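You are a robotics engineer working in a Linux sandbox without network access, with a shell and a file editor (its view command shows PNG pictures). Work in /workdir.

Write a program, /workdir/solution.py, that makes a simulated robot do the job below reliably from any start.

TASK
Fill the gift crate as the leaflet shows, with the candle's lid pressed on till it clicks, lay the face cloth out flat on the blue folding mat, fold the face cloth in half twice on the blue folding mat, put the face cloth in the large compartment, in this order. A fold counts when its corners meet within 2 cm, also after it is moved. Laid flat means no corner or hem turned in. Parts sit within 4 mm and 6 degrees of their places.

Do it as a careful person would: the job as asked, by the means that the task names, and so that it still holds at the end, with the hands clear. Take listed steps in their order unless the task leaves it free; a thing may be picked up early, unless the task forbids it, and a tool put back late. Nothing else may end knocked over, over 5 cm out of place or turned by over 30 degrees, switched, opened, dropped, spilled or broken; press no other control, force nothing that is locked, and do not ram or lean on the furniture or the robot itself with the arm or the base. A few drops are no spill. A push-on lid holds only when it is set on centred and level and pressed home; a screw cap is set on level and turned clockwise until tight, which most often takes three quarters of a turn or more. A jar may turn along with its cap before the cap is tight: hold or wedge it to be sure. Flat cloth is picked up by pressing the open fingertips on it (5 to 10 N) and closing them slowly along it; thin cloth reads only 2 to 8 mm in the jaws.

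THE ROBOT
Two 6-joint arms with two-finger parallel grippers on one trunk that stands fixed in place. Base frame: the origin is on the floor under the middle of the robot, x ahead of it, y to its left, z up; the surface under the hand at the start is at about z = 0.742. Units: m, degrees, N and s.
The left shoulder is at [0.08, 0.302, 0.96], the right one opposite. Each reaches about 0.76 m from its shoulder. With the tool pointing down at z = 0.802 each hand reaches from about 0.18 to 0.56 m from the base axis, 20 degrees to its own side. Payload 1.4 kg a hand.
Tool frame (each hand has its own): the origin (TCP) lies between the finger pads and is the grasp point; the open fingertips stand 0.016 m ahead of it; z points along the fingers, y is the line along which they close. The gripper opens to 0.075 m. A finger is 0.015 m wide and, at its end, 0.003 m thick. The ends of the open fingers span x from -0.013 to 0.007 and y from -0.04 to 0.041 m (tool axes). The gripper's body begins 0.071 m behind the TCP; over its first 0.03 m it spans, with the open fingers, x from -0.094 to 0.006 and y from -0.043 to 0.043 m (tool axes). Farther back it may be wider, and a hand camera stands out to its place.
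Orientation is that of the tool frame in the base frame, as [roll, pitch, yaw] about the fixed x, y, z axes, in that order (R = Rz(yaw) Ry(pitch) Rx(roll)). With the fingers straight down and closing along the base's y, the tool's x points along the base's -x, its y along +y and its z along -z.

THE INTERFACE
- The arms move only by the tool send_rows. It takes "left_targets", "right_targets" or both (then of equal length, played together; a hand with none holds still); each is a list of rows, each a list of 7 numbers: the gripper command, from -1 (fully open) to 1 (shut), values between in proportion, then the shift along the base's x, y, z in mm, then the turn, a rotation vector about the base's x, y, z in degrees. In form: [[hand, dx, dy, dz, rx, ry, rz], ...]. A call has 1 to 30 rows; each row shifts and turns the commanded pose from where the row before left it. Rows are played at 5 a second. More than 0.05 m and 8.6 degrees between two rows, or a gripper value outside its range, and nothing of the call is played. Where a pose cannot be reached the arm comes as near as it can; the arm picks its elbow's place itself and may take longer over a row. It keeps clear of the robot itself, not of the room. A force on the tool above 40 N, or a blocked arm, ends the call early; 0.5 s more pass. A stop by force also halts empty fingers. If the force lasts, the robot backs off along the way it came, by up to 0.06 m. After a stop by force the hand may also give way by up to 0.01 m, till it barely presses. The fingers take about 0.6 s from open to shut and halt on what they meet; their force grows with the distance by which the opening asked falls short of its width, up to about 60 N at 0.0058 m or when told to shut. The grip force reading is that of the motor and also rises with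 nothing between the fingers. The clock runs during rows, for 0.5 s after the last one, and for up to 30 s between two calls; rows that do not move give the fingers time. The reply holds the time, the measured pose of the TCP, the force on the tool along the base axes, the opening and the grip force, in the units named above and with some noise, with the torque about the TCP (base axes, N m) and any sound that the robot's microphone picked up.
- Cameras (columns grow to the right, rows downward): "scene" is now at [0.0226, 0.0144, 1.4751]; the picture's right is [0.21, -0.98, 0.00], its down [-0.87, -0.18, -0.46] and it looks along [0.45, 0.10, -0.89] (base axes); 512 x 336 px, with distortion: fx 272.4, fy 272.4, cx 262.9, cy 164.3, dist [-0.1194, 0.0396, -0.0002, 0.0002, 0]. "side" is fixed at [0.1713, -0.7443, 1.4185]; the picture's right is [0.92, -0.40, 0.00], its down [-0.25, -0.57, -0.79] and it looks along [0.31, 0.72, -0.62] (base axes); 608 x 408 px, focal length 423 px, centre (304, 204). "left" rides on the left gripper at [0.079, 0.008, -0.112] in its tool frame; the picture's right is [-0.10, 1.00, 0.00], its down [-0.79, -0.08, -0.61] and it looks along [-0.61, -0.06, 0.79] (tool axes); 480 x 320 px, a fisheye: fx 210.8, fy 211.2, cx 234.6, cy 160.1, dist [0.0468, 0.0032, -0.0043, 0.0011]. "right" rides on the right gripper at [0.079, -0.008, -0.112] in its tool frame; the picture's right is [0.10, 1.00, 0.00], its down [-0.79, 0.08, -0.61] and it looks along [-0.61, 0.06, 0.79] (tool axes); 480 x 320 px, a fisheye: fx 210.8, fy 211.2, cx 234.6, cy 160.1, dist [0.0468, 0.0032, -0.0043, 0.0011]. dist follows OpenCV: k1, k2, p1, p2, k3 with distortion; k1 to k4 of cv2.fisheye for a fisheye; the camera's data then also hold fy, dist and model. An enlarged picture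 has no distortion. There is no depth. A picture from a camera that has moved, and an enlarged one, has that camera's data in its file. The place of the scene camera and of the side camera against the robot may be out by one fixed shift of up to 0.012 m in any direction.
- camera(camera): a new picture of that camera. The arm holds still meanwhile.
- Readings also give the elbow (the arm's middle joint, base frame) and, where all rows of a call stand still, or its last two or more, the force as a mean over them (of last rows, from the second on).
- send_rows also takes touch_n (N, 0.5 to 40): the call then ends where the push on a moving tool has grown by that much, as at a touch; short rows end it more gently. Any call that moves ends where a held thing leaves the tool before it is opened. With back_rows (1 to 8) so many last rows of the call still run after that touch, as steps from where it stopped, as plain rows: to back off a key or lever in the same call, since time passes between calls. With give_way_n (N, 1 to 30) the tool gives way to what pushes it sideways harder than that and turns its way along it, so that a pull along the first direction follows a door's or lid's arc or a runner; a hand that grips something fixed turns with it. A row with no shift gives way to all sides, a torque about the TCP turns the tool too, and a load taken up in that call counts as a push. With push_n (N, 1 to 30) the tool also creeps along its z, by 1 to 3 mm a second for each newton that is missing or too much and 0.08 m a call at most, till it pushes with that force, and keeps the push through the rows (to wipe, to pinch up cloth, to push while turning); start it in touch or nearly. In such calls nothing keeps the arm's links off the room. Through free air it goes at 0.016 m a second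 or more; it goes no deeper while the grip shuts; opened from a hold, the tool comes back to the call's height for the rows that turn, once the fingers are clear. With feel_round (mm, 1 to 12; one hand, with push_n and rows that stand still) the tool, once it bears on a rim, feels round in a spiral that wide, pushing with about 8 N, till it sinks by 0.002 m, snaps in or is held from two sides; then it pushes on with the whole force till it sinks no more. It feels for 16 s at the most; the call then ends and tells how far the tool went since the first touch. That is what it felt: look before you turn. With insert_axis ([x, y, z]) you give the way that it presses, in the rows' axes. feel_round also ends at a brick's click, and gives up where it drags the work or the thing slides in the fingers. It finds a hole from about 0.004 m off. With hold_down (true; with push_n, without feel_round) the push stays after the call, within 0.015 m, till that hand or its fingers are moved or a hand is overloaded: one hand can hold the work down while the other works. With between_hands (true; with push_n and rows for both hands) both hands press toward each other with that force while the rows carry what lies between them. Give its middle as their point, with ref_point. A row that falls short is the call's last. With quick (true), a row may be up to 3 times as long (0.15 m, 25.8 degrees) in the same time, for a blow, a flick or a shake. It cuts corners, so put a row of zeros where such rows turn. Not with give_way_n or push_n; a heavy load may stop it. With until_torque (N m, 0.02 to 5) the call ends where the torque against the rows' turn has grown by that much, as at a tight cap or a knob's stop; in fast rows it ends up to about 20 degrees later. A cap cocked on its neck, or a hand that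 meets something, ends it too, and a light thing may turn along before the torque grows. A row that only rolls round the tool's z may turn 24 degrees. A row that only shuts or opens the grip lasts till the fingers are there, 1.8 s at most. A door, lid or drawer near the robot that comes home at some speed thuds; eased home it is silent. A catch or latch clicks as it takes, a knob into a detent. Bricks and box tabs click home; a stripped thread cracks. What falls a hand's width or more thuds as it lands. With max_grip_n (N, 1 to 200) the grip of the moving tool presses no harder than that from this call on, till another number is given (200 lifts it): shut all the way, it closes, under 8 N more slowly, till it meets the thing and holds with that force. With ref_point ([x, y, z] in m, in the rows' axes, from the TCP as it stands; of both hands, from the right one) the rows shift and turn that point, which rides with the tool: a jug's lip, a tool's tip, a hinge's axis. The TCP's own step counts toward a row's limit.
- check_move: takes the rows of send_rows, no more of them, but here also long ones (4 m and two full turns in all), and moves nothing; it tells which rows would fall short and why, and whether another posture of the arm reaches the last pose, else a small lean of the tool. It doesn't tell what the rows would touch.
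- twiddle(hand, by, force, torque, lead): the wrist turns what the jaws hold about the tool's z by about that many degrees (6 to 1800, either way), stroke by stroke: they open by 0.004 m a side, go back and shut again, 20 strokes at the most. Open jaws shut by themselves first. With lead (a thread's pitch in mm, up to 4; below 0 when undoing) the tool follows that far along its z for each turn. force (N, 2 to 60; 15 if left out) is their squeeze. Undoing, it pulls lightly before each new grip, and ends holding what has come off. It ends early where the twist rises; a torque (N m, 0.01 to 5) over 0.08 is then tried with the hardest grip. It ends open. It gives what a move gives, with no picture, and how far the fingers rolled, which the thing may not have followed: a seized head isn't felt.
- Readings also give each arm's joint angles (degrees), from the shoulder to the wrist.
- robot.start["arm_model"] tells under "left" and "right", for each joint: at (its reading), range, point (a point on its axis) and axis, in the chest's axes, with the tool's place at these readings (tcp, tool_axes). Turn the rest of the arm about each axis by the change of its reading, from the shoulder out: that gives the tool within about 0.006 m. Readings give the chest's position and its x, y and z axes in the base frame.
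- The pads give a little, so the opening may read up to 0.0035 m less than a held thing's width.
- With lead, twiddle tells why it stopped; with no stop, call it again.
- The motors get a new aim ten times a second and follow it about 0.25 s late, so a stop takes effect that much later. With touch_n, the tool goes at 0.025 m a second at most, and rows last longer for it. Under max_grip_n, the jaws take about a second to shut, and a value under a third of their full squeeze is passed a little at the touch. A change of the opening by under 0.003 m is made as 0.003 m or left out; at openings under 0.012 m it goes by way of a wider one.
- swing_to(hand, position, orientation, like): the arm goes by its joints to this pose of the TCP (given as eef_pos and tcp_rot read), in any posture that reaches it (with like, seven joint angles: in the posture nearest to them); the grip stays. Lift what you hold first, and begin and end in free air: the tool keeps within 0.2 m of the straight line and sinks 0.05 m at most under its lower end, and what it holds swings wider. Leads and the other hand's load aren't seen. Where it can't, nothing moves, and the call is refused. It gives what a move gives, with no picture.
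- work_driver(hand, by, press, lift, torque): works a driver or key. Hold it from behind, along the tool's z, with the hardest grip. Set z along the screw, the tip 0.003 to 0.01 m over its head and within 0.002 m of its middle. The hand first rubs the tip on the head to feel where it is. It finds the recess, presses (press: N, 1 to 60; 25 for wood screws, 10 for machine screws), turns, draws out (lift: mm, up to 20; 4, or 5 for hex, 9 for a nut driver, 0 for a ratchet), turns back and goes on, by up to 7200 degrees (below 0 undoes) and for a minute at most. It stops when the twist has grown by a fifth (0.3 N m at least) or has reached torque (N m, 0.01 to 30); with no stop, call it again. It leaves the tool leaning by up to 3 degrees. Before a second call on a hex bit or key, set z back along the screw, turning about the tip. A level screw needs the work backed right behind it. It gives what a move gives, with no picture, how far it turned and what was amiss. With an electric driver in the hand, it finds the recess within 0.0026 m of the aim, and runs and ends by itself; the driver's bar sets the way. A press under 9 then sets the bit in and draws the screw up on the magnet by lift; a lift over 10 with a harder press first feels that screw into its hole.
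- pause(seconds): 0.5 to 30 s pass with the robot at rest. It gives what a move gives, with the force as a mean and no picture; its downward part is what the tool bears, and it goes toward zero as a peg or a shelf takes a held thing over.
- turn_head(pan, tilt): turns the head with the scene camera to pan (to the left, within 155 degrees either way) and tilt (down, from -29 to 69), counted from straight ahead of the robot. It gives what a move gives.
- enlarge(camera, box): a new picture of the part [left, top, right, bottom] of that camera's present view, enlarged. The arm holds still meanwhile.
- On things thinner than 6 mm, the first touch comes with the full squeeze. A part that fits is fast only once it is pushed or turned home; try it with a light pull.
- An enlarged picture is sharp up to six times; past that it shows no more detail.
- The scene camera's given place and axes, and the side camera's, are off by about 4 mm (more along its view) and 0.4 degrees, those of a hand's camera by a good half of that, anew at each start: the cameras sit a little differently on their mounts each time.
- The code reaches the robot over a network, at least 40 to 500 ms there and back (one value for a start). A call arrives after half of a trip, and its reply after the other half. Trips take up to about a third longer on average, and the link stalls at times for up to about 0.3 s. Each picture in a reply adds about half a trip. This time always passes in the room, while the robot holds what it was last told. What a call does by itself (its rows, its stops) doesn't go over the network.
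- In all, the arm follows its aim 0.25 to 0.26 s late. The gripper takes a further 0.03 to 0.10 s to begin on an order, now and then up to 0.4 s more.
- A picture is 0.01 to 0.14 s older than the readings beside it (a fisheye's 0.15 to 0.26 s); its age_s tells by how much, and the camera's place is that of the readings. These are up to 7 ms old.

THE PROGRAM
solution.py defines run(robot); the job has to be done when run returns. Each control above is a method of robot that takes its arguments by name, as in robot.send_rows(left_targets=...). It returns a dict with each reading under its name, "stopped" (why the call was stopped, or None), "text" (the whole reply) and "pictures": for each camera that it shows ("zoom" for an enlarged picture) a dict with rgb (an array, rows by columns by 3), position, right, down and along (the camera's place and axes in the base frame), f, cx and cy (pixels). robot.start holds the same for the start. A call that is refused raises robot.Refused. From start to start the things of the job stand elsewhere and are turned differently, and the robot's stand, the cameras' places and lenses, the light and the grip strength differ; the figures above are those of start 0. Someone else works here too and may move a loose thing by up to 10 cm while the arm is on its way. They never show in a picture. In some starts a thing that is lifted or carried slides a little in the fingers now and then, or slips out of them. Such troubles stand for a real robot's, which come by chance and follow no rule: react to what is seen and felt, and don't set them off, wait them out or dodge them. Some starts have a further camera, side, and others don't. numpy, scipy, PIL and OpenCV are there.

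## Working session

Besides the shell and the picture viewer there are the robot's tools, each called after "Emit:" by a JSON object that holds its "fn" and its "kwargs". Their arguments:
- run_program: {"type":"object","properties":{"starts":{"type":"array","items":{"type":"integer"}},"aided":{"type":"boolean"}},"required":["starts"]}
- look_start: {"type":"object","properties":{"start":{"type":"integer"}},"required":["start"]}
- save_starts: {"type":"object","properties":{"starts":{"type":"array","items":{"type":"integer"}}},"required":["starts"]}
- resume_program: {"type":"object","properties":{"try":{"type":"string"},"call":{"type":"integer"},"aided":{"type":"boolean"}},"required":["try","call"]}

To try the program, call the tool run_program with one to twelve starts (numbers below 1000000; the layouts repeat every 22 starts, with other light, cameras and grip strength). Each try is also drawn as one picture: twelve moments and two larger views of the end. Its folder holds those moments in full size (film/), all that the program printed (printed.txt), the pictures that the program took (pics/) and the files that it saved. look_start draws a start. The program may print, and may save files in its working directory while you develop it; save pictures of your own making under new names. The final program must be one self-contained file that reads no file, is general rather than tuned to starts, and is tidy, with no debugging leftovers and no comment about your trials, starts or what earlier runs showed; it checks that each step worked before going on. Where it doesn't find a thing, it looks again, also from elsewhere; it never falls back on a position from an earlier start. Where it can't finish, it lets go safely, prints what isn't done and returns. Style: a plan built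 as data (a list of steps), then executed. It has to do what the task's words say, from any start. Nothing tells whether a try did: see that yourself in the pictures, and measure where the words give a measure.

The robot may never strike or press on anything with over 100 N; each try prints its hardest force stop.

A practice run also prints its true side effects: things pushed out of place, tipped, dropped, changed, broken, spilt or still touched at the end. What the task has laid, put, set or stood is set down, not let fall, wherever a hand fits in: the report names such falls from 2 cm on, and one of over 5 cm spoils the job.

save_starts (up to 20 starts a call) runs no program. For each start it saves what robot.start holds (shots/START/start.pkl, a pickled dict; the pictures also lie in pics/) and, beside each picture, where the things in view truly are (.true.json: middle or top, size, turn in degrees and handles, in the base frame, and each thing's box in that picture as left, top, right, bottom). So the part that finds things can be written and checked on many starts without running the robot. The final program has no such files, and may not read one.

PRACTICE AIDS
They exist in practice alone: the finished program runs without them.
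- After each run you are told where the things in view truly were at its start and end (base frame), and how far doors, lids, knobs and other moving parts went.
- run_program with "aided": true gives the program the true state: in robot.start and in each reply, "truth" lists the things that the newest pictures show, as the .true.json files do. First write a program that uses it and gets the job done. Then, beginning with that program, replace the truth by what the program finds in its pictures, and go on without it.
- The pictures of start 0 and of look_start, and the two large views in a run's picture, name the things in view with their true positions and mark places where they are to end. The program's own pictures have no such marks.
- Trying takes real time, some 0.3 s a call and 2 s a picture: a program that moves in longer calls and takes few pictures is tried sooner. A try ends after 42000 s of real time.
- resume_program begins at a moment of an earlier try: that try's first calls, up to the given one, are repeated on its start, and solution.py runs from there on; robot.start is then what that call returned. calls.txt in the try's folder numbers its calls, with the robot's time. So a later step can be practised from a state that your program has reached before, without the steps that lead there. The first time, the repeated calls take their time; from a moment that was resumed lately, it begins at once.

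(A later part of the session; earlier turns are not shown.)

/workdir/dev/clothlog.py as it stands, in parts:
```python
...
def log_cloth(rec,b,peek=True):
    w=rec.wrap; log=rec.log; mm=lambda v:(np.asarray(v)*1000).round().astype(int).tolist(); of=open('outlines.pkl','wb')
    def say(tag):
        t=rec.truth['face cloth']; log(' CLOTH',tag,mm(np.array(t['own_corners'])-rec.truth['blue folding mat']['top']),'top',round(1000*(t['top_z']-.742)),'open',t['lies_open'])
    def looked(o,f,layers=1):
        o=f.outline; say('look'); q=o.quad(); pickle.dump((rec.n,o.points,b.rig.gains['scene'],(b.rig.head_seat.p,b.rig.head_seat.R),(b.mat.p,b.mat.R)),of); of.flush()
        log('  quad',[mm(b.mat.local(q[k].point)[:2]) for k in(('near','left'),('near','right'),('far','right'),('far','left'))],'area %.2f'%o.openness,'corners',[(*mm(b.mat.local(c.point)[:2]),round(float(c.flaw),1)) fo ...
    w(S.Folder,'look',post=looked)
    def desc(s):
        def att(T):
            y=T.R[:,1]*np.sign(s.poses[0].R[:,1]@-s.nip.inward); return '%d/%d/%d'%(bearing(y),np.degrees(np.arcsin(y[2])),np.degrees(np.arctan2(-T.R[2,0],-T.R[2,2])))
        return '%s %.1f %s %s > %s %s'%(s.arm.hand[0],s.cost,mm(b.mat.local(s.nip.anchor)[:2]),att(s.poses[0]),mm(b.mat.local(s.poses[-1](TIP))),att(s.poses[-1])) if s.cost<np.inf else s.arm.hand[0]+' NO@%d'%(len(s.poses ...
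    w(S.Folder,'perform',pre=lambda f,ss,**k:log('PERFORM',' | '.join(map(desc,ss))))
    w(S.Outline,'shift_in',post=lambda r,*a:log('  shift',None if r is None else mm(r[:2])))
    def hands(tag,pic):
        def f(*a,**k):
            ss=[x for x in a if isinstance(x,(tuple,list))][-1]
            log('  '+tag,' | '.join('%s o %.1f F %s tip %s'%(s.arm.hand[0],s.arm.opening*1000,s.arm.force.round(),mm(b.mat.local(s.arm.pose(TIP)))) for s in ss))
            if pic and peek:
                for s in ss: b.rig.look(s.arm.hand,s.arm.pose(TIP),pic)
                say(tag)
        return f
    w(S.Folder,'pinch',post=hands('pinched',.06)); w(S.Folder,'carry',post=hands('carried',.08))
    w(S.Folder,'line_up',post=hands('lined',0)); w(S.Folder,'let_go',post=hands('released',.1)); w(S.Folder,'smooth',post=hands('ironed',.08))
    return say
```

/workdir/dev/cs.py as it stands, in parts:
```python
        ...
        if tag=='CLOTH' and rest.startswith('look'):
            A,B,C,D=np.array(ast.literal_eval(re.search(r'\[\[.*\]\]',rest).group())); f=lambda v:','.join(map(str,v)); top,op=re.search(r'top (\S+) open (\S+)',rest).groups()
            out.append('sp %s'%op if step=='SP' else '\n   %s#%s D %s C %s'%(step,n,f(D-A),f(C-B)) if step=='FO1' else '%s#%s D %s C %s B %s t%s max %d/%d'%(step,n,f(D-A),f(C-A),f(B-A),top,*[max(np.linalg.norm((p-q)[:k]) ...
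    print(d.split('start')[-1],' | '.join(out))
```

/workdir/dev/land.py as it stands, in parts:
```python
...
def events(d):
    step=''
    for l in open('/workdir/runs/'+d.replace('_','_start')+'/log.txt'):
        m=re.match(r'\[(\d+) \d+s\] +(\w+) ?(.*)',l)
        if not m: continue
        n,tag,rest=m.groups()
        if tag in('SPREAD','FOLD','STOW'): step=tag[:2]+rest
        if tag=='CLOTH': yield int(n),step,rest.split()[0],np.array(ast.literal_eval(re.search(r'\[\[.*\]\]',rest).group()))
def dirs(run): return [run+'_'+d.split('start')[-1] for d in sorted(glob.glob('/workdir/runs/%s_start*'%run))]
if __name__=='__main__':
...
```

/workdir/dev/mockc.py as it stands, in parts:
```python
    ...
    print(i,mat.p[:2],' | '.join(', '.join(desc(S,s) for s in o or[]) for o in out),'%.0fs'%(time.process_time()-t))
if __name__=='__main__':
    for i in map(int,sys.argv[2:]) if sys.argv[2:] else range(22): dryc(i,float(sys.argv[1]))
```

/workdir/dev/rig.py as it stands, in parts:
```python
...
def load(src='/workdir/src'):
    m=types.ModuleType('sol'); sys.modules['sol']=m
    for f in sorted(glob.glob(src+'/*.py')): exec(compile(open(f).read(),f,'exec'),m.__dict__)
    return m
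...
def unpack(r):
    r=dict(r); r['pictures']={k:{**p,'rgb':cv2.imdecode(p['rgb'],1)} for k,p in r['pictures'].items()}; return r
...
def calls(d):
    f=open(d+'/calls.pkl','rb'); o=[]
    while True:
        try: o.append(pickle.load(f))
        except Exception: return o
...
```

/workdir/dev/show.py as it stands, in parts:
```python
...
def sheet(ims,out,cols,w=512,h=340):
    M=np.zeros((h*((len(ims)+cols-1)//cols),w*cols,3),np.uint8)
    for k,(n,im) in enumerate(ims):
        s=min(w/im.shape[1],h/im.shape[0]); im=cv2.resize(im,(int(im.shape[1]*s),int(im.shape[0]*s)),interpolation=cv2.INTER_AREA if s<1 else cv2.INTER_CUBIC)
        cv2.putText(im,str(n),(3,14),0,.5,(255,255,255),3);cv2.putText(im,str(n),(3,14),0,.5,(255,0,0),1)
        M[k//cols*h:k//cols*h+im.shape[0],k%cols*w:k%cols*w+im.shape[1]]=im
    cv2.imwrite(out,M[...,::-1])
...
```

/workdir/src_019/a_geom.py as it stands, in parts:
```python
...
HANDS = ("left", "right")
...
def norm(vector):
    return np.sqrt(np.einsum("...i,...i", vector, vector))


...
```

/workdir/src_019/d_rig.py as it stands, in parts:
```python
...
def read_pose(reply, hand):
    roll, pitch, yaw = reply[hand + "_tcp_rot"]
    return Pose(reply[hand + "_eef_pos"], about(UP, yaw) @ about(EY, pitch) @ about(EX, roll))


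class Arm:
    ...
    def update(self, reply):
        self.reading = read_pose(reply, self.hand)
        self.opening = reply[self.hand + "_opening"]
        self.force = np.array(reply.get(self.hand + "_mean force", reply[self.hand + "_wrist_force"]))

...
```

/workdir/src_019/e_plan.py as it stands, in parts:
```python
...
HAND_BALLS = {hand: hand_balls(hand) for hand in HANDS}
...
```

View /workdir/view/a.png

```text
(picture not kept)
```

```bash
cd /workdir/dev && cat > cw.py <<'E'
"""cw.py RUN: corner offsets at each stage of each fold"""
import sys,glob,re,numpy as np,ast
f=lambda v:','.join('%d'%x for x in v).ljust(11)
for want in sys.argv[2:]:
  for d in sorted(glob.glob('/workdir/runs/%s_start*'%sys.argv[1])):
    step=''; out=[]; base=None
    for l in open(d+'/log.txt'):
        m=re.match(r'\[(\d+) \d+s\] +(\w+) ?(.*)',l)
        if not m: continue
        n,tag,rest=m.groups()
        if tag in('SPREAD','FOLD','STOW'): step=tag[:2]+rest
        if tag=='shift' and step==want and out and out[-1].startswith(('car','sh')): out.append('sh'+rest.replace(' ',''))
        if tag=='CLOTH':
            c=np.array(ast.literal_eval(re.search(r'\[\[.*\]\]',rest).group())); k=rest.split()[0]; top=re.search(r'top (\S+)',rest).group(1)
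            if step=='SP': order=[np.argmax(c[:,:2]@v) for v in((-1,1),(-1,-1),(1,-1),(1,1))]
            A,B,C,D=c[order]
            if step!=want: base=(A,B); continue
            if k=='pinched': out.append('#%s pin A%s'%(n,f((A-base[0])[:2])[:7])); continue
            if step=='FO1': out.append('%s D %s C %s t%s'%(k[:3],f(D-A),f(C-B),top))
            else: out.append('%s D %s C %s B %s t%s'%(k[:3],f((D-A)[:2])[:7],f(C-A),f(B-A),top))
    if out: print(d.split('start')[-1],'|'.join(o for o in out if not o.startswith('iro')))
E
python3 cw.py 019 FO1 FO2 ST
```

```text
176 #99 pin A11,1   |car D 15,-17,25   C 16,18,24    t28|sh[6,-7]|sh[5,7]|rel D 0,-5,6      C -4,1,7      t26|loo D -3,-4,5     C -6,-2,6     t25
177 #64 pin A14,-4  |car D 7,-28,14    C 12,27,13    t42|sh[18,-3]|sh[11,0]|rel D -7,-1,4     C -20,9,0     t18|loo D -7,2,5      C -19,7,0     t16
183 #145 pin A13,0   |car D 7,-27,17    C 4,27,19     t32|sh[14,-4]|sh[16,2]|rel D -17,-1,0    C -18,1,0     t17|loo D -17,-1,0    C -18,1,0     t17
184 #96 pin A11,0   |car D 12,-19,20   C 21,19,12    t25|sh[7,-6]|sh[7,3]|rel D 0,-7,14     C -4,3,16     t19|loo D 0,-7,14     C -4,3,16     t19
186 #120 pin A13,0   |car D 5,-26,21    C 10,23,22    t36|sh[16,-3]|sh[12,1]|rel D -14,-5,0    C -1,-2,6     t16|loo D -14,-3,0    C -1,-2,6     t16
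188 #65 pin A9,-6   |car D 29,-22,17   C 10,29,13    t31|sh[-5,-10]|sh[15,-1]|rel D 9,7,14      C -14,9,7     t20|loo D 5,9,4       C -14,6,5     t17
191 #65 pin A9,-3   |car D 13,-35,20   C 7,11,24     t34|sh[4,-1]|sh[9,5]|rel D -9,-5,4     C -5,3,5      t17|loo D -9,-1,5     C -4,3,5      t17
192 #89 pin A12,-4  |car D 0,-15,20    C 8,32,19     t34|sh[16,-11]|sh[6,-2]|rel D -13,-2,6    C -28,2,0     t17|loo D -12,-1,4    C -28,0,0     t17
194 #94 pin A11,3   |car D 13,-37,23   C 23,18,14    t31|sh[8,3]|sh[7,7]|rel D -8,-5,2     C -3,4,16     t19|loo D -11,-2,4    C -2,-1,8     t16
197 #126 pin A11,-2  |car D 13,-24,15   C 11,21,11    t33|sh[8,-3]|sh[13,3]|rel D -15,3,0     C -17,9,13    t18|loo D -15,3,0     C -17,9,13    t18
176 #128 pin A-1,-4  |car D -3,-4   C 6,-18,44    B 16,-31,35   t62|rel D -3,-4   C 4,4,15      B 9,-26,23    t55|loo D -3,-5   C 4,3,15      B 9,-26,23    t56
177 #91 pin A-1,-4  |car D -7,2    C 9,-31,67    B 19,-61,54   t70|rel D -7,2    C -13,5,18    B -1,-7,24    t40|loo D -7,3    C -12,7,18    B -1,-6,21    t40
183 #175 pin A1,-7   |car D -17,-1  C -3,-25,69   B 26,-46,62   t72|rel D -17,-1  C -25,10,7    B -14,-5,20   t38
184 #123 pin A1,-3   |car D 0,-8    C 19,-47,51   B 30,-62,36   t56|rel D -2,-6   C 3,10,11     B 0,-9,26     t33|loo D -2,-6   C 2,10,10     B 0,-9,19     t31
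186 #151 pin A-2,-7  |car D -15,-7  C 28,-59,40   B 47,-65,41   t74|rel D -15,-6  C -1,0,17     B -4,-30,19   t42|loo D -15,-7  C 0,-1,16     B -8,-31,17   t42
188 #94 pin A1,-6   |car D 6,8     C 14,-21,63   B 27,-51,39   t66|rel D 6,8     C -17,9,9     B -8,1,22     t34|loo D 7,9     C -17,10,7    B -8,2,20     t33
191 #94 pin A-3,-9  |car D -9,-1   C 9,-30,52    B 20,-42,49   t55|rel D -9,-1   C 3,19,14     B 1,3,23      t34|loo D -9,0    C 3,19,12     B 2,4,19      t32
192 #116 pin A-2,-6  |car D -13,-2  C -2,-38,44   B 22,-42,36   t69|rel D -13,-2  C -12,-5,18   B 11,-29,27   t49|loo D -13,-2  C -11,-4,15   B 9,-27,24    t46
194 #123 pin A-3,-6  |car D -11,-2  C 13,-29,59   B 20,-47,51   t62|rel D -11,-2  C 1,14,11     B 2,-2,24     t34|loo D -11,-1  C 1,15,10     B 3,-1,20     t34
197 #150 pin A-2,-7  |car D -14,2   C -11,-12,11  B 35,-54,23   t58|rel D -14,3   C -13,-13,7   B 3,-13,23    t39
176 #153 pin A-1,-10 |car D -2,-5   C 11,5,14     B 13,-22,24   t56|rel D -2,-5   C 10,5,14     B 10,-22,25   t49|loo D -2,-5   C 10,5,14     B 10,-22,25   t49
177 #115 pin A-3,-6  |car D -6,7    C -9,9,17     B 6,-4,20     t46|rel D -6,7    C -10,8,17    B 6,-6,20     t44|loo D -6,7    C -10,8,17    B 6,-6,20     t44
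184 #148 pin A-2,-8  |car D 2,2     C 10,10,11    B 6,-5,20     t43|rel D 2,2     C 9,9,10      B 5,-5,20     t35|loo D 2,2     C 9,9,10      B 5,-5,20     t35
188 #116 pin A1,-8   |car D 12,11   C -6,17,9     B 1,7,20      t41|rel D 11,11   C -7,13,9     B -2,7,19     t36|loo D 11,11   C -7,13,9     B -2,7,19     t36
191 #119 pin A-2,-8  |car D -1,8    C 13,29,11    B 14,15,20    t47|rel D -1,8    C 12,27,11    B 13,15,19    t37|loo D -1,8    C 12,27,11    B 13,15,19    t37
192 #138 pin A-1,-8  |car D -11,-1  C -6,3,15     B 15,-21,23   t55|rel D -11,0   C -6,0,14     B 14,-17,23   t48
194 #146 pin A-1,-7  |car D -2,11   C 12,23,10    B 17,10,20    t47|rel D -3,10   C 11,23,10    B 16,9,20     t40|loo D -3,10   C 11,23,10    B 16,9,20     t40
```

```bash
cd /workdir/dev && cat > cv.py <<'E'
"""cv.py RUN STEP: per stroke, where the errors come from (STEP SP, FO1, FO2, ST)"""
import sys,glob,re,numpy as np,ast
f=lambda v:','.join('%d'%x for x in v).ljust(4*len(v))
def strokes(run):
  for d in sorted(glob.glob('/workdir/runs/%s_start*'%run)):
    step=''; cur={}
    for l in open(d+'/log.txt'):
        m=re.match(r'\[(\d+) \d+s\] +(\w+) ?(.*)',l)
        if not m: continue
        n,tag,rest=m.groups()
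        if tag in('SPREAD','FOLD','STOW'): step=tag[:2]+rest
        if tag=='PERFORM': cur['plan']={p[0]:p for p in rest.split(' | ')}
        if tag=='shift': cur.setdefault('shifts',[]).append(rest.replace(' ',''))
        if tag in('pinched','carried','lined','released'): cur['h'+tag]={p.split()[0]:(float(p.split()[2]),np.array(ast.literal_eval(p.split('tip ')[1]))) for p in rest.split(' | ')}
        if tag=='CLOTH':
            k=rest.split()[0]; c=np.array(ast.literal_eval(re.search(r'\[\[.*\]\]',rest).group()))
            if k=='look':
                if 'released' in cur: yield d.split('start')[-1],n,step,cur,c
                cur={}
            cur[k]=c
if __name__=='__main__':
  for s,n,step,c,end in strokes(sys.argv[1]):
    if step!=sys.argv[2]: continue
    end=c['released']
    for h in c['hpinched']:
        o,t0=c['hpinched'][h]; o1,t1=c['hcarried'][h]; t2=c.get('hlined',c['hcarried'])[h][1]
        if step in('SP','FO1'):
            k=np.argmin(np.linalg.norm(c['pinched']-t0,axis=1)); j=np.argsort(np.linalg.norm(end-end[k],axis=1))[1]
            print(s,h,'o %.1f/%.1f'%(o,o1),'bite',f((c['look'][k]-t0)[:2]),'held',f(c['pinched'][k]-t0),f(c['carried'][k]-t1),'lined',f(t2-t1),'z',t2[2],'end-tip',f((end[k]-t2)[:2]),*(['base-tip',f((end[j]-t2)[:2]),'base',*[f((a[j]-b[j])[:2]) for a,b in((c['pinched'],c['look']),(c['carried'],c['pinched']),(end,c['carried']))],'res',f(end[k]-end[j])] if step=='FO1' else ['tip',f(t1[:2])]),*re.findall(r'\S+/\S+/\S+',c['plan'][h]))
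        else:
            print(s,n.ljust(3),h,'o %.1f/%.1f'%(o,o1),'pinch moves',*[f((c['pinched'][k]-c['look'][k])[:2]) for k in(0,1)],'held',*[f(c['carried'][k]-t1) for k in(1,2)],'z',t1[2],'end-tip',*[f((end[k]-t1)[:2]) for k in(0,1,2)],*re.findall(r'\S+/\S+/\S+',c['plan'][h]))
E
python3 cv.py 019 FO1; python3 cv.py 019 FO2
```

```text
176 l o 3.5/2.1 bite 15,21    held 1,0,14       -5,-2,12     lined 7,-6,0       z 16 end-tip -27,21   base-tip -27,26   base 11,1     -3,-10   0,5      res 0,-5,6       48/-5/25 -35/14/17
176 r o 2.4/2.4 bite 14,-25   held 0,-5,14      -3,-2,13     lined 6,9,2        z 16 end-tip -28,-28  base-tip -24,-29  base 11,2     -3,3     1,0      res -4,1,7       -43/-5/17 35/14/17
177 l o 3.9/2.7 bite 12,25    held 3,0,6        -1,-2,3      lined 19,-1,2      z 16 end-tip -27,26   base-tip -20,27   base 14,-4    3,0      7,0      res -7,-1,4      46/-5/40 -29/29/10
177 r o 2.5/2.3 bite 14,-23   held 4,-1,7       -6,4,3       lined 12,2,2       z 16 end-tip -47,-16  base-tip -27,-25  base 12,-2    -1,2     3,0      res -20,9,0      -56/-5/25 32/29/2
183 l o 3.0/2.6 bite 12,24    held 4,0,10       -5,-4,4      lined 15,-3,1      z 17 end-tip -31,24   base-tip -14,25   base 13,0     3,-4     13,-1    res -17,-1,0     51/-5/32 -34/29/10
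183 r o 2.6/2.3 bite 12,-21   held 2,-2,12      -6,1,7       lined 16,1,-1      z 14 end-tip -32,-27  base-tip -14,-28  base 11,1     5,1      12,-1    res -18,1,0      -52/-5/25 26/29/2
184 l o 4.0/2.3 bite 9,17     held -2,4,11      -4,0,8       lined 8,-7,2       z 17 end-tip -25,18   base-tip -25,25   base 11,0     -1,-5    -1,-1    res 0,-7,14      51/-5/25 -36/20/2
184 r o 3.2/2.9 bite 18,-24   held 1,-2,0       2,-2,0       lined 10,2,1       z 17 end-tip -29,-22  base-tip -25,-25  base 9,2      0,1      4,-2     res -4,3,16      -43/-5/25 34/20/10
186 l o 3.1/2.5 bite 10,24    held 1,1,11       -8,-2,7      lined 15,-3,1      z 18 end-tip -35,19   base-tip -21,24   base 13,0     5,-2     7,-3     res -14,-5,0     49/-5/32 -33/29/10
186 r o 2.5/2.5 bite 8,-23    held -4,-8,13     -4,-5,11     lined 14,0,0       z 15 end-tip -27,-29  base-tip -26,-27  base 12,0     1,0      2,1      res -1,-2,6      -50/-5/25 28/29/2
188 l o 4.0/3.7 bite 14,26    held 2,0,7        -4,-3,3      lined -3,-8,1      z 18 end-tip -26,25   base-tip -35,18   base 9,-6     -12,-4   -5,-9    res 9,7,14       44/-5/32 -38/20/2
188 r o 2.8/2.5 bite 18,-24   held 4,0,5        -2,3,3       lined 16,-1,1      z 15 end-tip -29,-21  base-tip -15,-30  base 15,-4    2,2      13,-5    res -14,9,7      -43/-5/17 33/20/2
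191 l o 3.6/3.6 bite 10,17    held 5,-2,10      -7,-9,6      lined 4,2,0        z 17 end-tip -29,21   base-tip -20,26   base 9,-3     -4,2     4,2      res -9,-5,4      50/-5/32 -27/14/2
191 r o 2.6/2.4 bite 11,-22   held 0,-4,16      -6,-8,13     lined 10,6,1       z 16 end-tip -29,-23  base-tip -24,-26  base 10,-1    2,3      -1,-1    res -5,3,5       -55/-5/17 33/29/17
192 l o 2.6/2.4 bite 9,21     held 2,0,10       -6,-2,6      lined 16,-10,-1    z 16 end-tip -33,20   base-tip -20,22   base 12,-4    7,-6     2,-1     res -13,-2,6     48/-5/40 -34/29/10
192 r o 2.5/2.4 bite 11,-17   held 4,0,15       -10,5,10     lined 7,-3,1       z 14 end-tip -47,-27  base-tip -19,-29  base 11,-2    -5,0     6,-5     res -28,2,0      -52/-5/25 26/29/2
194 l o 3.3/2.5 bite 12,19    held 4,1,12       -5,-5,9      lined 7,5,-1       z 16 end-tip -27,24   base-tip -19,29   base 11,3     0,1      6,2      res -8,-5,2      49/-5/25 -36/14/2
194 r o 3.3/3.2 bite 13,-29   held -1,-6,0      2,-4,0       lined 10,5,0       z 18 end-tip -31,-19  base-tip -28,-23  base 7,5      1,1      3,4      res -3,4,16      -51/-5/17 35/29/10
197 l o 2.6/2.5 bite 15,26    held 4,0,6        -5,-4,2      lined 10,-3,0      z 16 end-tip -41,23   base-tip -26,20   base 11,-2    -2,-2    2,-3     res -15,3,0      56/-5/40 -33/29/10
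197 r o 2.7/2.7 bite 13,-22   held -1,-5,1      1,-2,1       lined 17,4,1       z 15 end-tip -30,-18  base-tip -13,-27  base 11,-1    3,3      14,0     res -17,9,13     -47/-5/25 38/29/2
176 145 l o 7.7/7.3 pinch moves -1,-4    -1,-5    held -58,29,-18   -49,15,21    z 26 end-tip -55,33   -58,29   -51,37   -94/-10/10 -93/29/10
177 107 l o 6.5/4.6 pinch moves -1,-4    12,-10   held -45,-21,29   -55,9,42     z 28 end-tip -64,40   -65,33   -77,45   -107/-10/47 -100/29/25
184 140 l o 4.6/4.2 pinch moves 1,-3     14,-6    held -27,-31,13   -38,-16,28   z 26 end-tip -57,31   -57,22   -54,41   -101/-10/25 -93/19/17
186 165 r o 4.2/3.9 pinch moves -2,-7    23,-5    held -6,-40,20    -25,-34,19   z 24 end-tip -55,30   -59,0    -56,30   -95/-10/17 -74/29/32
188 110 l o 6.8/6.2 pinch moves 1,-6     19,-9    held -29,-31,17   -42,-1,41    z 25 end-tip -56,20   -64,21   -73,29   -98/-10/40 -92/20/25
191 111 l o 8.4/7.7 pinch moves -3,-9    16,-8    held -35,-19,25   -46,-7,28    z 27 end-tip -55,23   -54,26   -52,42   -101/-12/25 -96/29/17
192 130 r o 4.0/3.8 pinch moves -2,-6    16,2     held -24,-11,18   -48,-7,26    z 21 end-tip -47,34   -36,5    -59,29   -99/-12/25 -80/29/32
194 140 l o 8.4/7.6 pinch moves -3,-6    22,-7    held -31,-17,28   -38,1,36     z 26 end-tip -51,30   -49,28   -50,44   -99/-10/25 -94/29/17
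```

```bash
cd /workdir/dev && python3 show.py 5 0.6 019_183:144-152 019_192:88-97 019_194:93-102
```

```text
18
```

View /workdir/view/a.png

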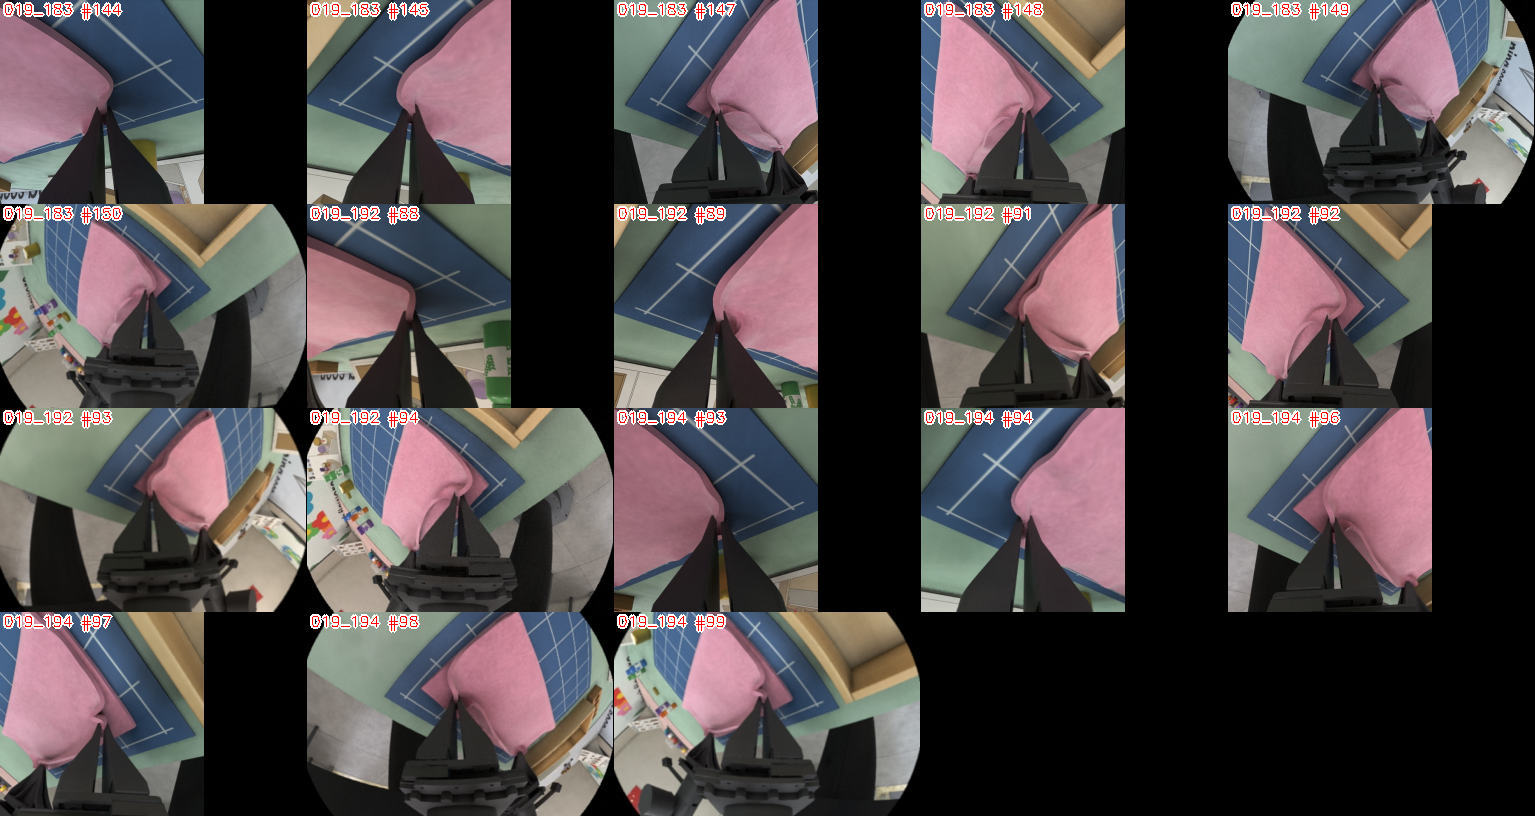

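```bash
cd /workdir/dev && python3 show.py 6 0.55 019_176:128-145 019_186:151-165 019_192:116-130 019_194:123-140 >/dev/null; python3 - <<'E'
from rig import *
from show import sheet
ims=[]
for d,a,b in(('176',128,145),('186',151,165),('192',116,130),('194',123,140),('191',94,111)):
    C=calls('/workdir/runs/019_start'+d); p=[(f'{d} #{c[2]["n"]}',list(unpack(c[2])['pictures'].values())[0]['rgb']) for c in C if a<=c[2]['n']<=b and c[2]['pictures']]
    ims+=p[:4]+p[-1:]
sheet(ims,'/workdir/view/a.png',5,300,260)
E
```

```text
(no output)
```

View /workdir/view/a.png

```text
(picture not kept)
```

```bash
cd /workdir
sed -n '/^class Station/,$p' src/e_plan.py | head -90; grep -n "BODY\|TRUNK" src/*.py
```

```text
class Station:
    """A point of a stroke with cloth.

    It gives the place of the fingertips (the lower one's height), the bearing from the inner to the outer finger,
    how far the tips lean that way, by how many degrees these two may give, and the width of the jaws.
    """
    point: np.ndarray
    facing: float
    lean: float = 0.0
    give: tuple = (30, 30)
    width: float = 0.004


def plan_stroke(arm, stations, things):
    """The cost and the tool's poses of the way that keeps closest to the stations; the cost is infinite if there is none."""
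    def turns(axis, angles):
        return np.array([about(axis, angle) for angle in angles])

    def follow(heading):
        total, poses, before = 0.0, [], None
        for station in stations:
            spans = [np.linspace(-give, give, 7 if give else 1) for give in station.give] + [np.arange(-20, 60, 7.5)]
            axes = (turns(UP, station.facing + spans[0])[:, None, None] @ turns(-EY, station.lean + spans[1])[:, None]
                    @ np.array([attitude(heading, tilt) for tilt in spans[2]])).reshape(-1, 3, 3)
            choices = np.stack(np.meshgrid(*spans, indexing="ij"), -1).reshape(-1, 3)
            tools = Pose(station.point - axes @ TIP + np.abs(axes[:, 2, 1:2]) * station.width / 2 * UP, axes)
            costs = awkwardness(arm, tools, station.width, things, -0.006) + norm((choices - (0, 0, 20)) / (25, 25, 35)) ** 2
            costs += 0 if before is None else norm((choices - before) / 25) ** 2
            best = costs.argmin()
            total, before = total + costs[best], choices[best]
            poses.append(tools[best])
            if total == np.inf:
                break
        return total / len(stations), poses

    return min(map(follow, (-90, 90)), key=lambda way: way[0])


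def plan_way(arm, target, things):
    """Tool poses, a row apart, of the lowest way to the target that keeps the hand and its load clear."""
    def between(a, b, stride):
        q_a, q_b = arm.joints_for(a)[0], arm.joints_for(b)[0]
        middle = arm.pose_at((q_a + q_b) / 2)
        length = max(max(norm(end.p - middle.p), end.angle_to(middle) / 175) for end in (a, b))
        return [arm.pose_at(q) for q in np.linspace(q_a, q_b, int(2 * length / stride + 1.95))]

    start, width = arm.aim, max(arm.opening, 0.06 * (arm.load is None))
    for lift in np.arange(0, 0.2, 0.015):
        a, b = (end.at_height(max(end.p[2], min(start.p[2], target.p[2]) + lift)) for end in (start, target))
        poses = stack(between(a, b, 0.015))
        gap = np.min(hand_clearance(arm.hand, poses, width, things))
        if arm.load:
            points = poses(arm.held(arm.load.hull))
            gap = min(gap, gaps_to(things, points, 0.004).min(), points[..., 2].min() - MAT_Z)
        if gap > 0.014 and poses.p[:, 2].min() > MAT_Z + 0.025:
            break
    return [pose for ends in ((start, a), (a, b), (b, target)) for pose in between(*ends, 0.04)[1:]]
```

```bash
cd /workdir && sed -n '1,95p' src/e_plan.py
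```

```text
# ---------------------------------------------------------------- planning

TIP = np.array([0.003, 0.0, 0.0145])

# sections of a finger in the tool's axes, in millimetres: z, front x, back x, thickness
FINGER = ((14.5, 6, -3, 2.5), (9, 7, -8.5, 4), (4, 7, -13, 5), (-3, 7, -20, 6), (-11, 7, -27, 8),
          (-20, 9, -36, 11), (-30, 11, -46, 17), (-40, 14, -60, 24), (-55, 18, -88, 31))


def hand_balls(hand):
    """Balls that cover the shut hand: their centres, their radii, and how they move as the jaws open."""
    balls = [(x, side * thick / 2, z, thick / 2, side / 2) for z, front, back, thick in FINGER
             for x in np.linspace(back + thick / 2.5, front - thick / 2.5, 5) for side in (-1, 1)]
    balls += [(-44 + 40 * np.cos(angle), 38 * np.sin(angle), -81, 10, 0) for angle in np.arange(14) * np.pi / 7]
    balls += [(-44, 0, z, 34, 0) for z in (-105, -145, -185)] + [(x, 0, -126, 9, 0) for x in (10, 35, 60)]
    balls += [(84, y - 8 * SIDE[hand], -124, 15, 0) for y in (-7, 7)]
    balls = np.array(balls, float)
    centres = balls[:, :3] / 1000
    return centres, balls[:, 3] / 1000 + 0.025 * np.maximum(norm(centres) - 0.03, 0), balls[:, 4:] * EY


HAND_BALLS = {hand: hand_balls(hand) for hand in HANDS}


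def gaps_to(things, points, radii):
    """How far each ball is from the nearest of the things, up to 0.03."""
    radii = np.broadcast_to(radii, points.shape[:-1])
    gaps = np.full(radii.shape, 0.03)
    for thing in things:
        near = (np.abs(thing.pose.local(points) - thing.middle) - thing.half).max(-1) < radii + 0.03
        gaps[near] = np.minimum(gaps[near], thing.distance(points[near]) - radii[near])
    return gaps


def hand_clearance(hand, poses, widths, things):
    """For each tool pose, the least gap of the fingers to the things, and of the rest of the hand also to the table."""
    centres, radii, opens = HAND_BALLS[hand]
    points = poses(centres + np.reshape(widths, (-1, 1, 1)) * opens)
    gaps, ends = gaps_to(things, points, radii), centres[:, 2] > -0.025
    return gaps[:, ends].min(1), np.minimum(gaps, points[..., 2] - radii - MAT_Z)[:, ~ends].min(1)


def awkwardness(arm, poses, widths, things, rise):
    """A cost for each tool pose: infinite where the arm can't hold it and rise from it, or the hand has no room."""
    margin = np.minimum(arm.margin(poses), arm.margin(poses.raised(rise)))
    costs, fine = np.full(len(margin), np.inf), margin > 0.3
    if fine.any():
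        poses = poses[fine]
        fingers, body = hand_clearance(arm.hand, poses, np.broadcast_to(widths, fine.shape)[fine], things)
        twist = np.abs(arm.chain.inverse(poses)[0] - arm.chain.limits.mean(1))[:, 4:].sum(1)
        costs[fine] = np.where((fingers > -0.001) & (body > -0.002), 0, np.inf) + 0.25 * twist ** 2 + (
            np.exp(-margin[fine, None] / (4, 16)).sum(1) * 2 + 4 * np.exp(-fingers / 0.002) + 6 * np.exp(-body / 0.006))
    return costs


def fingertips_at(point, heading, tilt, roll=0.0):
    """The tool's pose with the fingertips at the point, set forward so that the pads bear right above it."""
    axes = attitude(heading, tilt, roll)
    return Pose(point + 0.00019 * (tilt - 21) * direction(heading) - axes @ TIP, axes)


@dataclass
class Hold:
    """The tool's pose and tilt in a part's frame, the width between the jaws, and how much wider they may open."""
    tool: Pose
    tilt: float
    width: float
    spare: float
    cost: float


def hold_at(point, heading, tilt, width, spare, cost):
    """A hold from lengths in millimetres."""
    return Hold(fingertips_at(np.array(point) / 1000, heading, tilt), tilt, width / 1000, spare / 1000,
                cost + ((tilt - 15) / 40) ** 2)


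# where round parts may be taken: height of the fingertips, width there, and a cost for a poor grip
GRIPS = {"shower gel": ((70.5, 18.6, 0.6), (46, 28, 0), (36, 28, 0.3)),
         "lotion": ((70.5, 18.6, 0.6), (46, 28, 0), (36, 28, 0.3)),
         "lip balm": ((58, 18, 0.6), (50, 18, 0), (36, 18, 0.3)),
         "bath salts": ((53, 34, 0.8), (47, 34, 0), (34, 34, 0.3)),
         "candle": ((38, 35.2, 3), (28, 38, 0.6), (24, 38, 0)),
         "lid": ((6.5, 39.2, 1.5), (4, 39.2, 0))}

# where shut fingertips take hold of a part to slide it over the table, how far it may be slid, and how far they bear down
HOOKS = {"crate": ([(-0.106, 0, 0.030)], 0.040, 0.0),
         "insert": ([(x / 1000, 0, 0.020) for x, radius in HOLES.values() if radius > 12], 0.12, 0.0),
         "lid": ([(x / 1000, 0, 0.013) for x in (8, 0, -8, -14)], 0.06, 0.012)}


def holds_of(part):
    """The ways to hold the part, and the turns that leave it looking the same."""
```

```bash
cd /workdir/dev && grep -l "robot's body" ../runs/*/log.txt | head -20; grep -h "robot's body" ../runs/01[5-9]*/log.txt | cut -c1-330 | head -8; grep -n "0\.147\|0\.15\b\|0\.17\b\|0\.2[0-9]\b" ../src/f_bench.py ../src/e_plan.py ../src/a_geom.py | head -20; python3 - <<'E'
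from rig import *
S=load(); globals().update({k:v for k,v in S.__dict__.items() if not k.startswith('__')})
rows=[]
for d in glob.glob('/workdir/runs/01[6-9]_start*'):
    try: C=calls(d)
    except Exception: continue
    for name,k,r in C:
        if name!='send_rows': continue
        for h in HANDS:
            if h+'_targets' not in k: continue
            P=read_pose(r,h); c,rad,o=HAND_BALLS[h]; p=P(c+r[h+'_opening']*o); i=np.argmin(p[:,0]-rad)
            bad="robot's body" in r['text'] and (h+' hand out') in r['text']
            if (p[i,0]-rad[i]<.2 and abs(p[i,1])<.45) or bad: rows.append((round(p[i,0]-rad[i],3),p[i,1].round(3),p[i,2].round(3),h,bad,d[-12:],r['n']))
rows.sort()
for x in rows[:14]+[x for x in rows[14:] if x[4]]: print(*x)
E
```

```text
../runs/006_start18/log.txt
../runs/006_start4/log.txt
../runs/014_start24/log.txt
../runs/015_start22/log.txt
../runs/019_start181/log.txt
[24 26s]   ! check_move None ["right hand would fall short: row 12, 13, 14, 15, 16, 17, 18, 19, 20 (row 12: the arm would meet the robot's body; short by 0.004 m and 0.0 degrees; no clear posture reaches the last pose from here; it does with the tool turned by [-10.0, 11.0, -3.0] degrees about the base axes)"]
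[25 26s]   ! check_move None ["right hand would fall short: row 12, 13, 14, 15, 16, 17, 18, 19, 20 (row 12: the arm would meet the robot's body; short by 0.004 m and 0.0 degrees; no clear posture reaches the last pose from here; it does with the tool turned by [-10.0, 11.0, -3.0] degrees about the base axes)"]
[26 26s]   ! check_move None ["right hand would fall short: row 12, 13, 14, 15, 16, 17, 18, 19, 20 (row 12: the arm would meet the robot's body; short by 0.004 m and 0.0 degrees; no clear posture reaches the last pose from here; it does with the tool turned by [-10.0, 11.0, -3.0] degrees about the base axes)"]
[27 26s]   ! check_move None ["right hand would fall short: row 12, 13, 14, 15, 16, 17, 18, 19, 20 (row 12: the arm would meet the robot's body; short by 0.004 m and 0.0 degrees; no clear posture reaches the last pose from here; it does with the tool turned by [0.0, 15.0, -1.0] degrees about the base axes)"]
[28 26s]   ! check_move None ["right hand would fall short: row 12, 13, 14, 15, 16, 17, 18, 19, 20 (row 12: the arm would meet the robot's body; short by 0.004 m and 0.0 degrees; no clear posture reaches the last pose from here; it does with the tool turned by [-20.0, 21.0, -6.0] degrees about the base axes)"]
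[29 26s]   ! check_move None ["right hand would fall short: row 12, 13, 14, 15, 16, 17, 18, 19, 20 (row 12: the arm would meet the robot's body; short by 0.004 m and 0.0 degrees; no clear posture reaches the last pose from here; it does with the tool turned by [0.0, 15.0, -1.0] degrees about the base axes)"]
[30 26s]   ! check_move None ["right hand would fall short: row 12, 13, 14, 15, 16, 17, 18, 19, 20 (row 12: the arm would meet the robot's body; short by 0.004 m and 0.0 degrees; no clear posture reaches the last pose from here; it does with the tool turned by [0.0, 15.0, -1.0] degrees about the base axes)"]
[91 164s]   ! send_rows None ["right hand out of reach, approached as far as the arm can: row 4 (row 4: the arm would meet the robot's body; short by 0.015 m and 0.0 degrees)"]
../src/f_bench.py:5:PARKED = {hand: Pose((0.26, 0.50 * SIDE[hand], 0.95), attitude(0, 10)) for hand in HANDS}
../src/f_bench.py:11:               ((0.0, 0.15, 0.12), 95, 15), ((-0.07, 0.15, 0.12), 40, 25))
../src/f_bench.py:117:        return [self.rig.look("scene", self.mat([(0.12, y + 0.2, 0), (0.12, y - 0.2, 0), (0.36, y, 0.03), (-0.15, y, 0)]))
../src/e_plan.py:53:        costs[fine] = np.where((fingers > -0.001) & (body > -0.002), 0, np.inf) + 0.25 * twist ** 2 + (
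../src/e_plan.py:178:    pose, inertia = part.pose, (part.half[0] ** 2 + part.half[1] ** 2) * (1.5 if part.holes else 0.25)
0.132 0.238 1.088 right False /016_start22 30
0.133 0.237 1.09 right False /016_start22 40
0.133 0.237 1.094 right False /016_start22 49
0.147 0.283 0.935 right False /016_start22 35
0.149 0.286 0.915 right False /016_start22 50
0.149 0.286 0.949 right False /016_start22 44
0.15 0.287 0.915 right False /016_start22 41
0.15 0.287 0.916 right False /016_start22 31
0.152 0.286 0.959 right False /016_start22 53
0.162 -0.192 0.856 right True 019_start181 91
0.163 -0.192 0.84 right True 019_start181 113
0.163 -0.19 0.855 right True 019_start181 102
0.164 -0.193 0.833 right False 019_start181 125
0.164 -0.193 0.834 right False 019_start181 124
```

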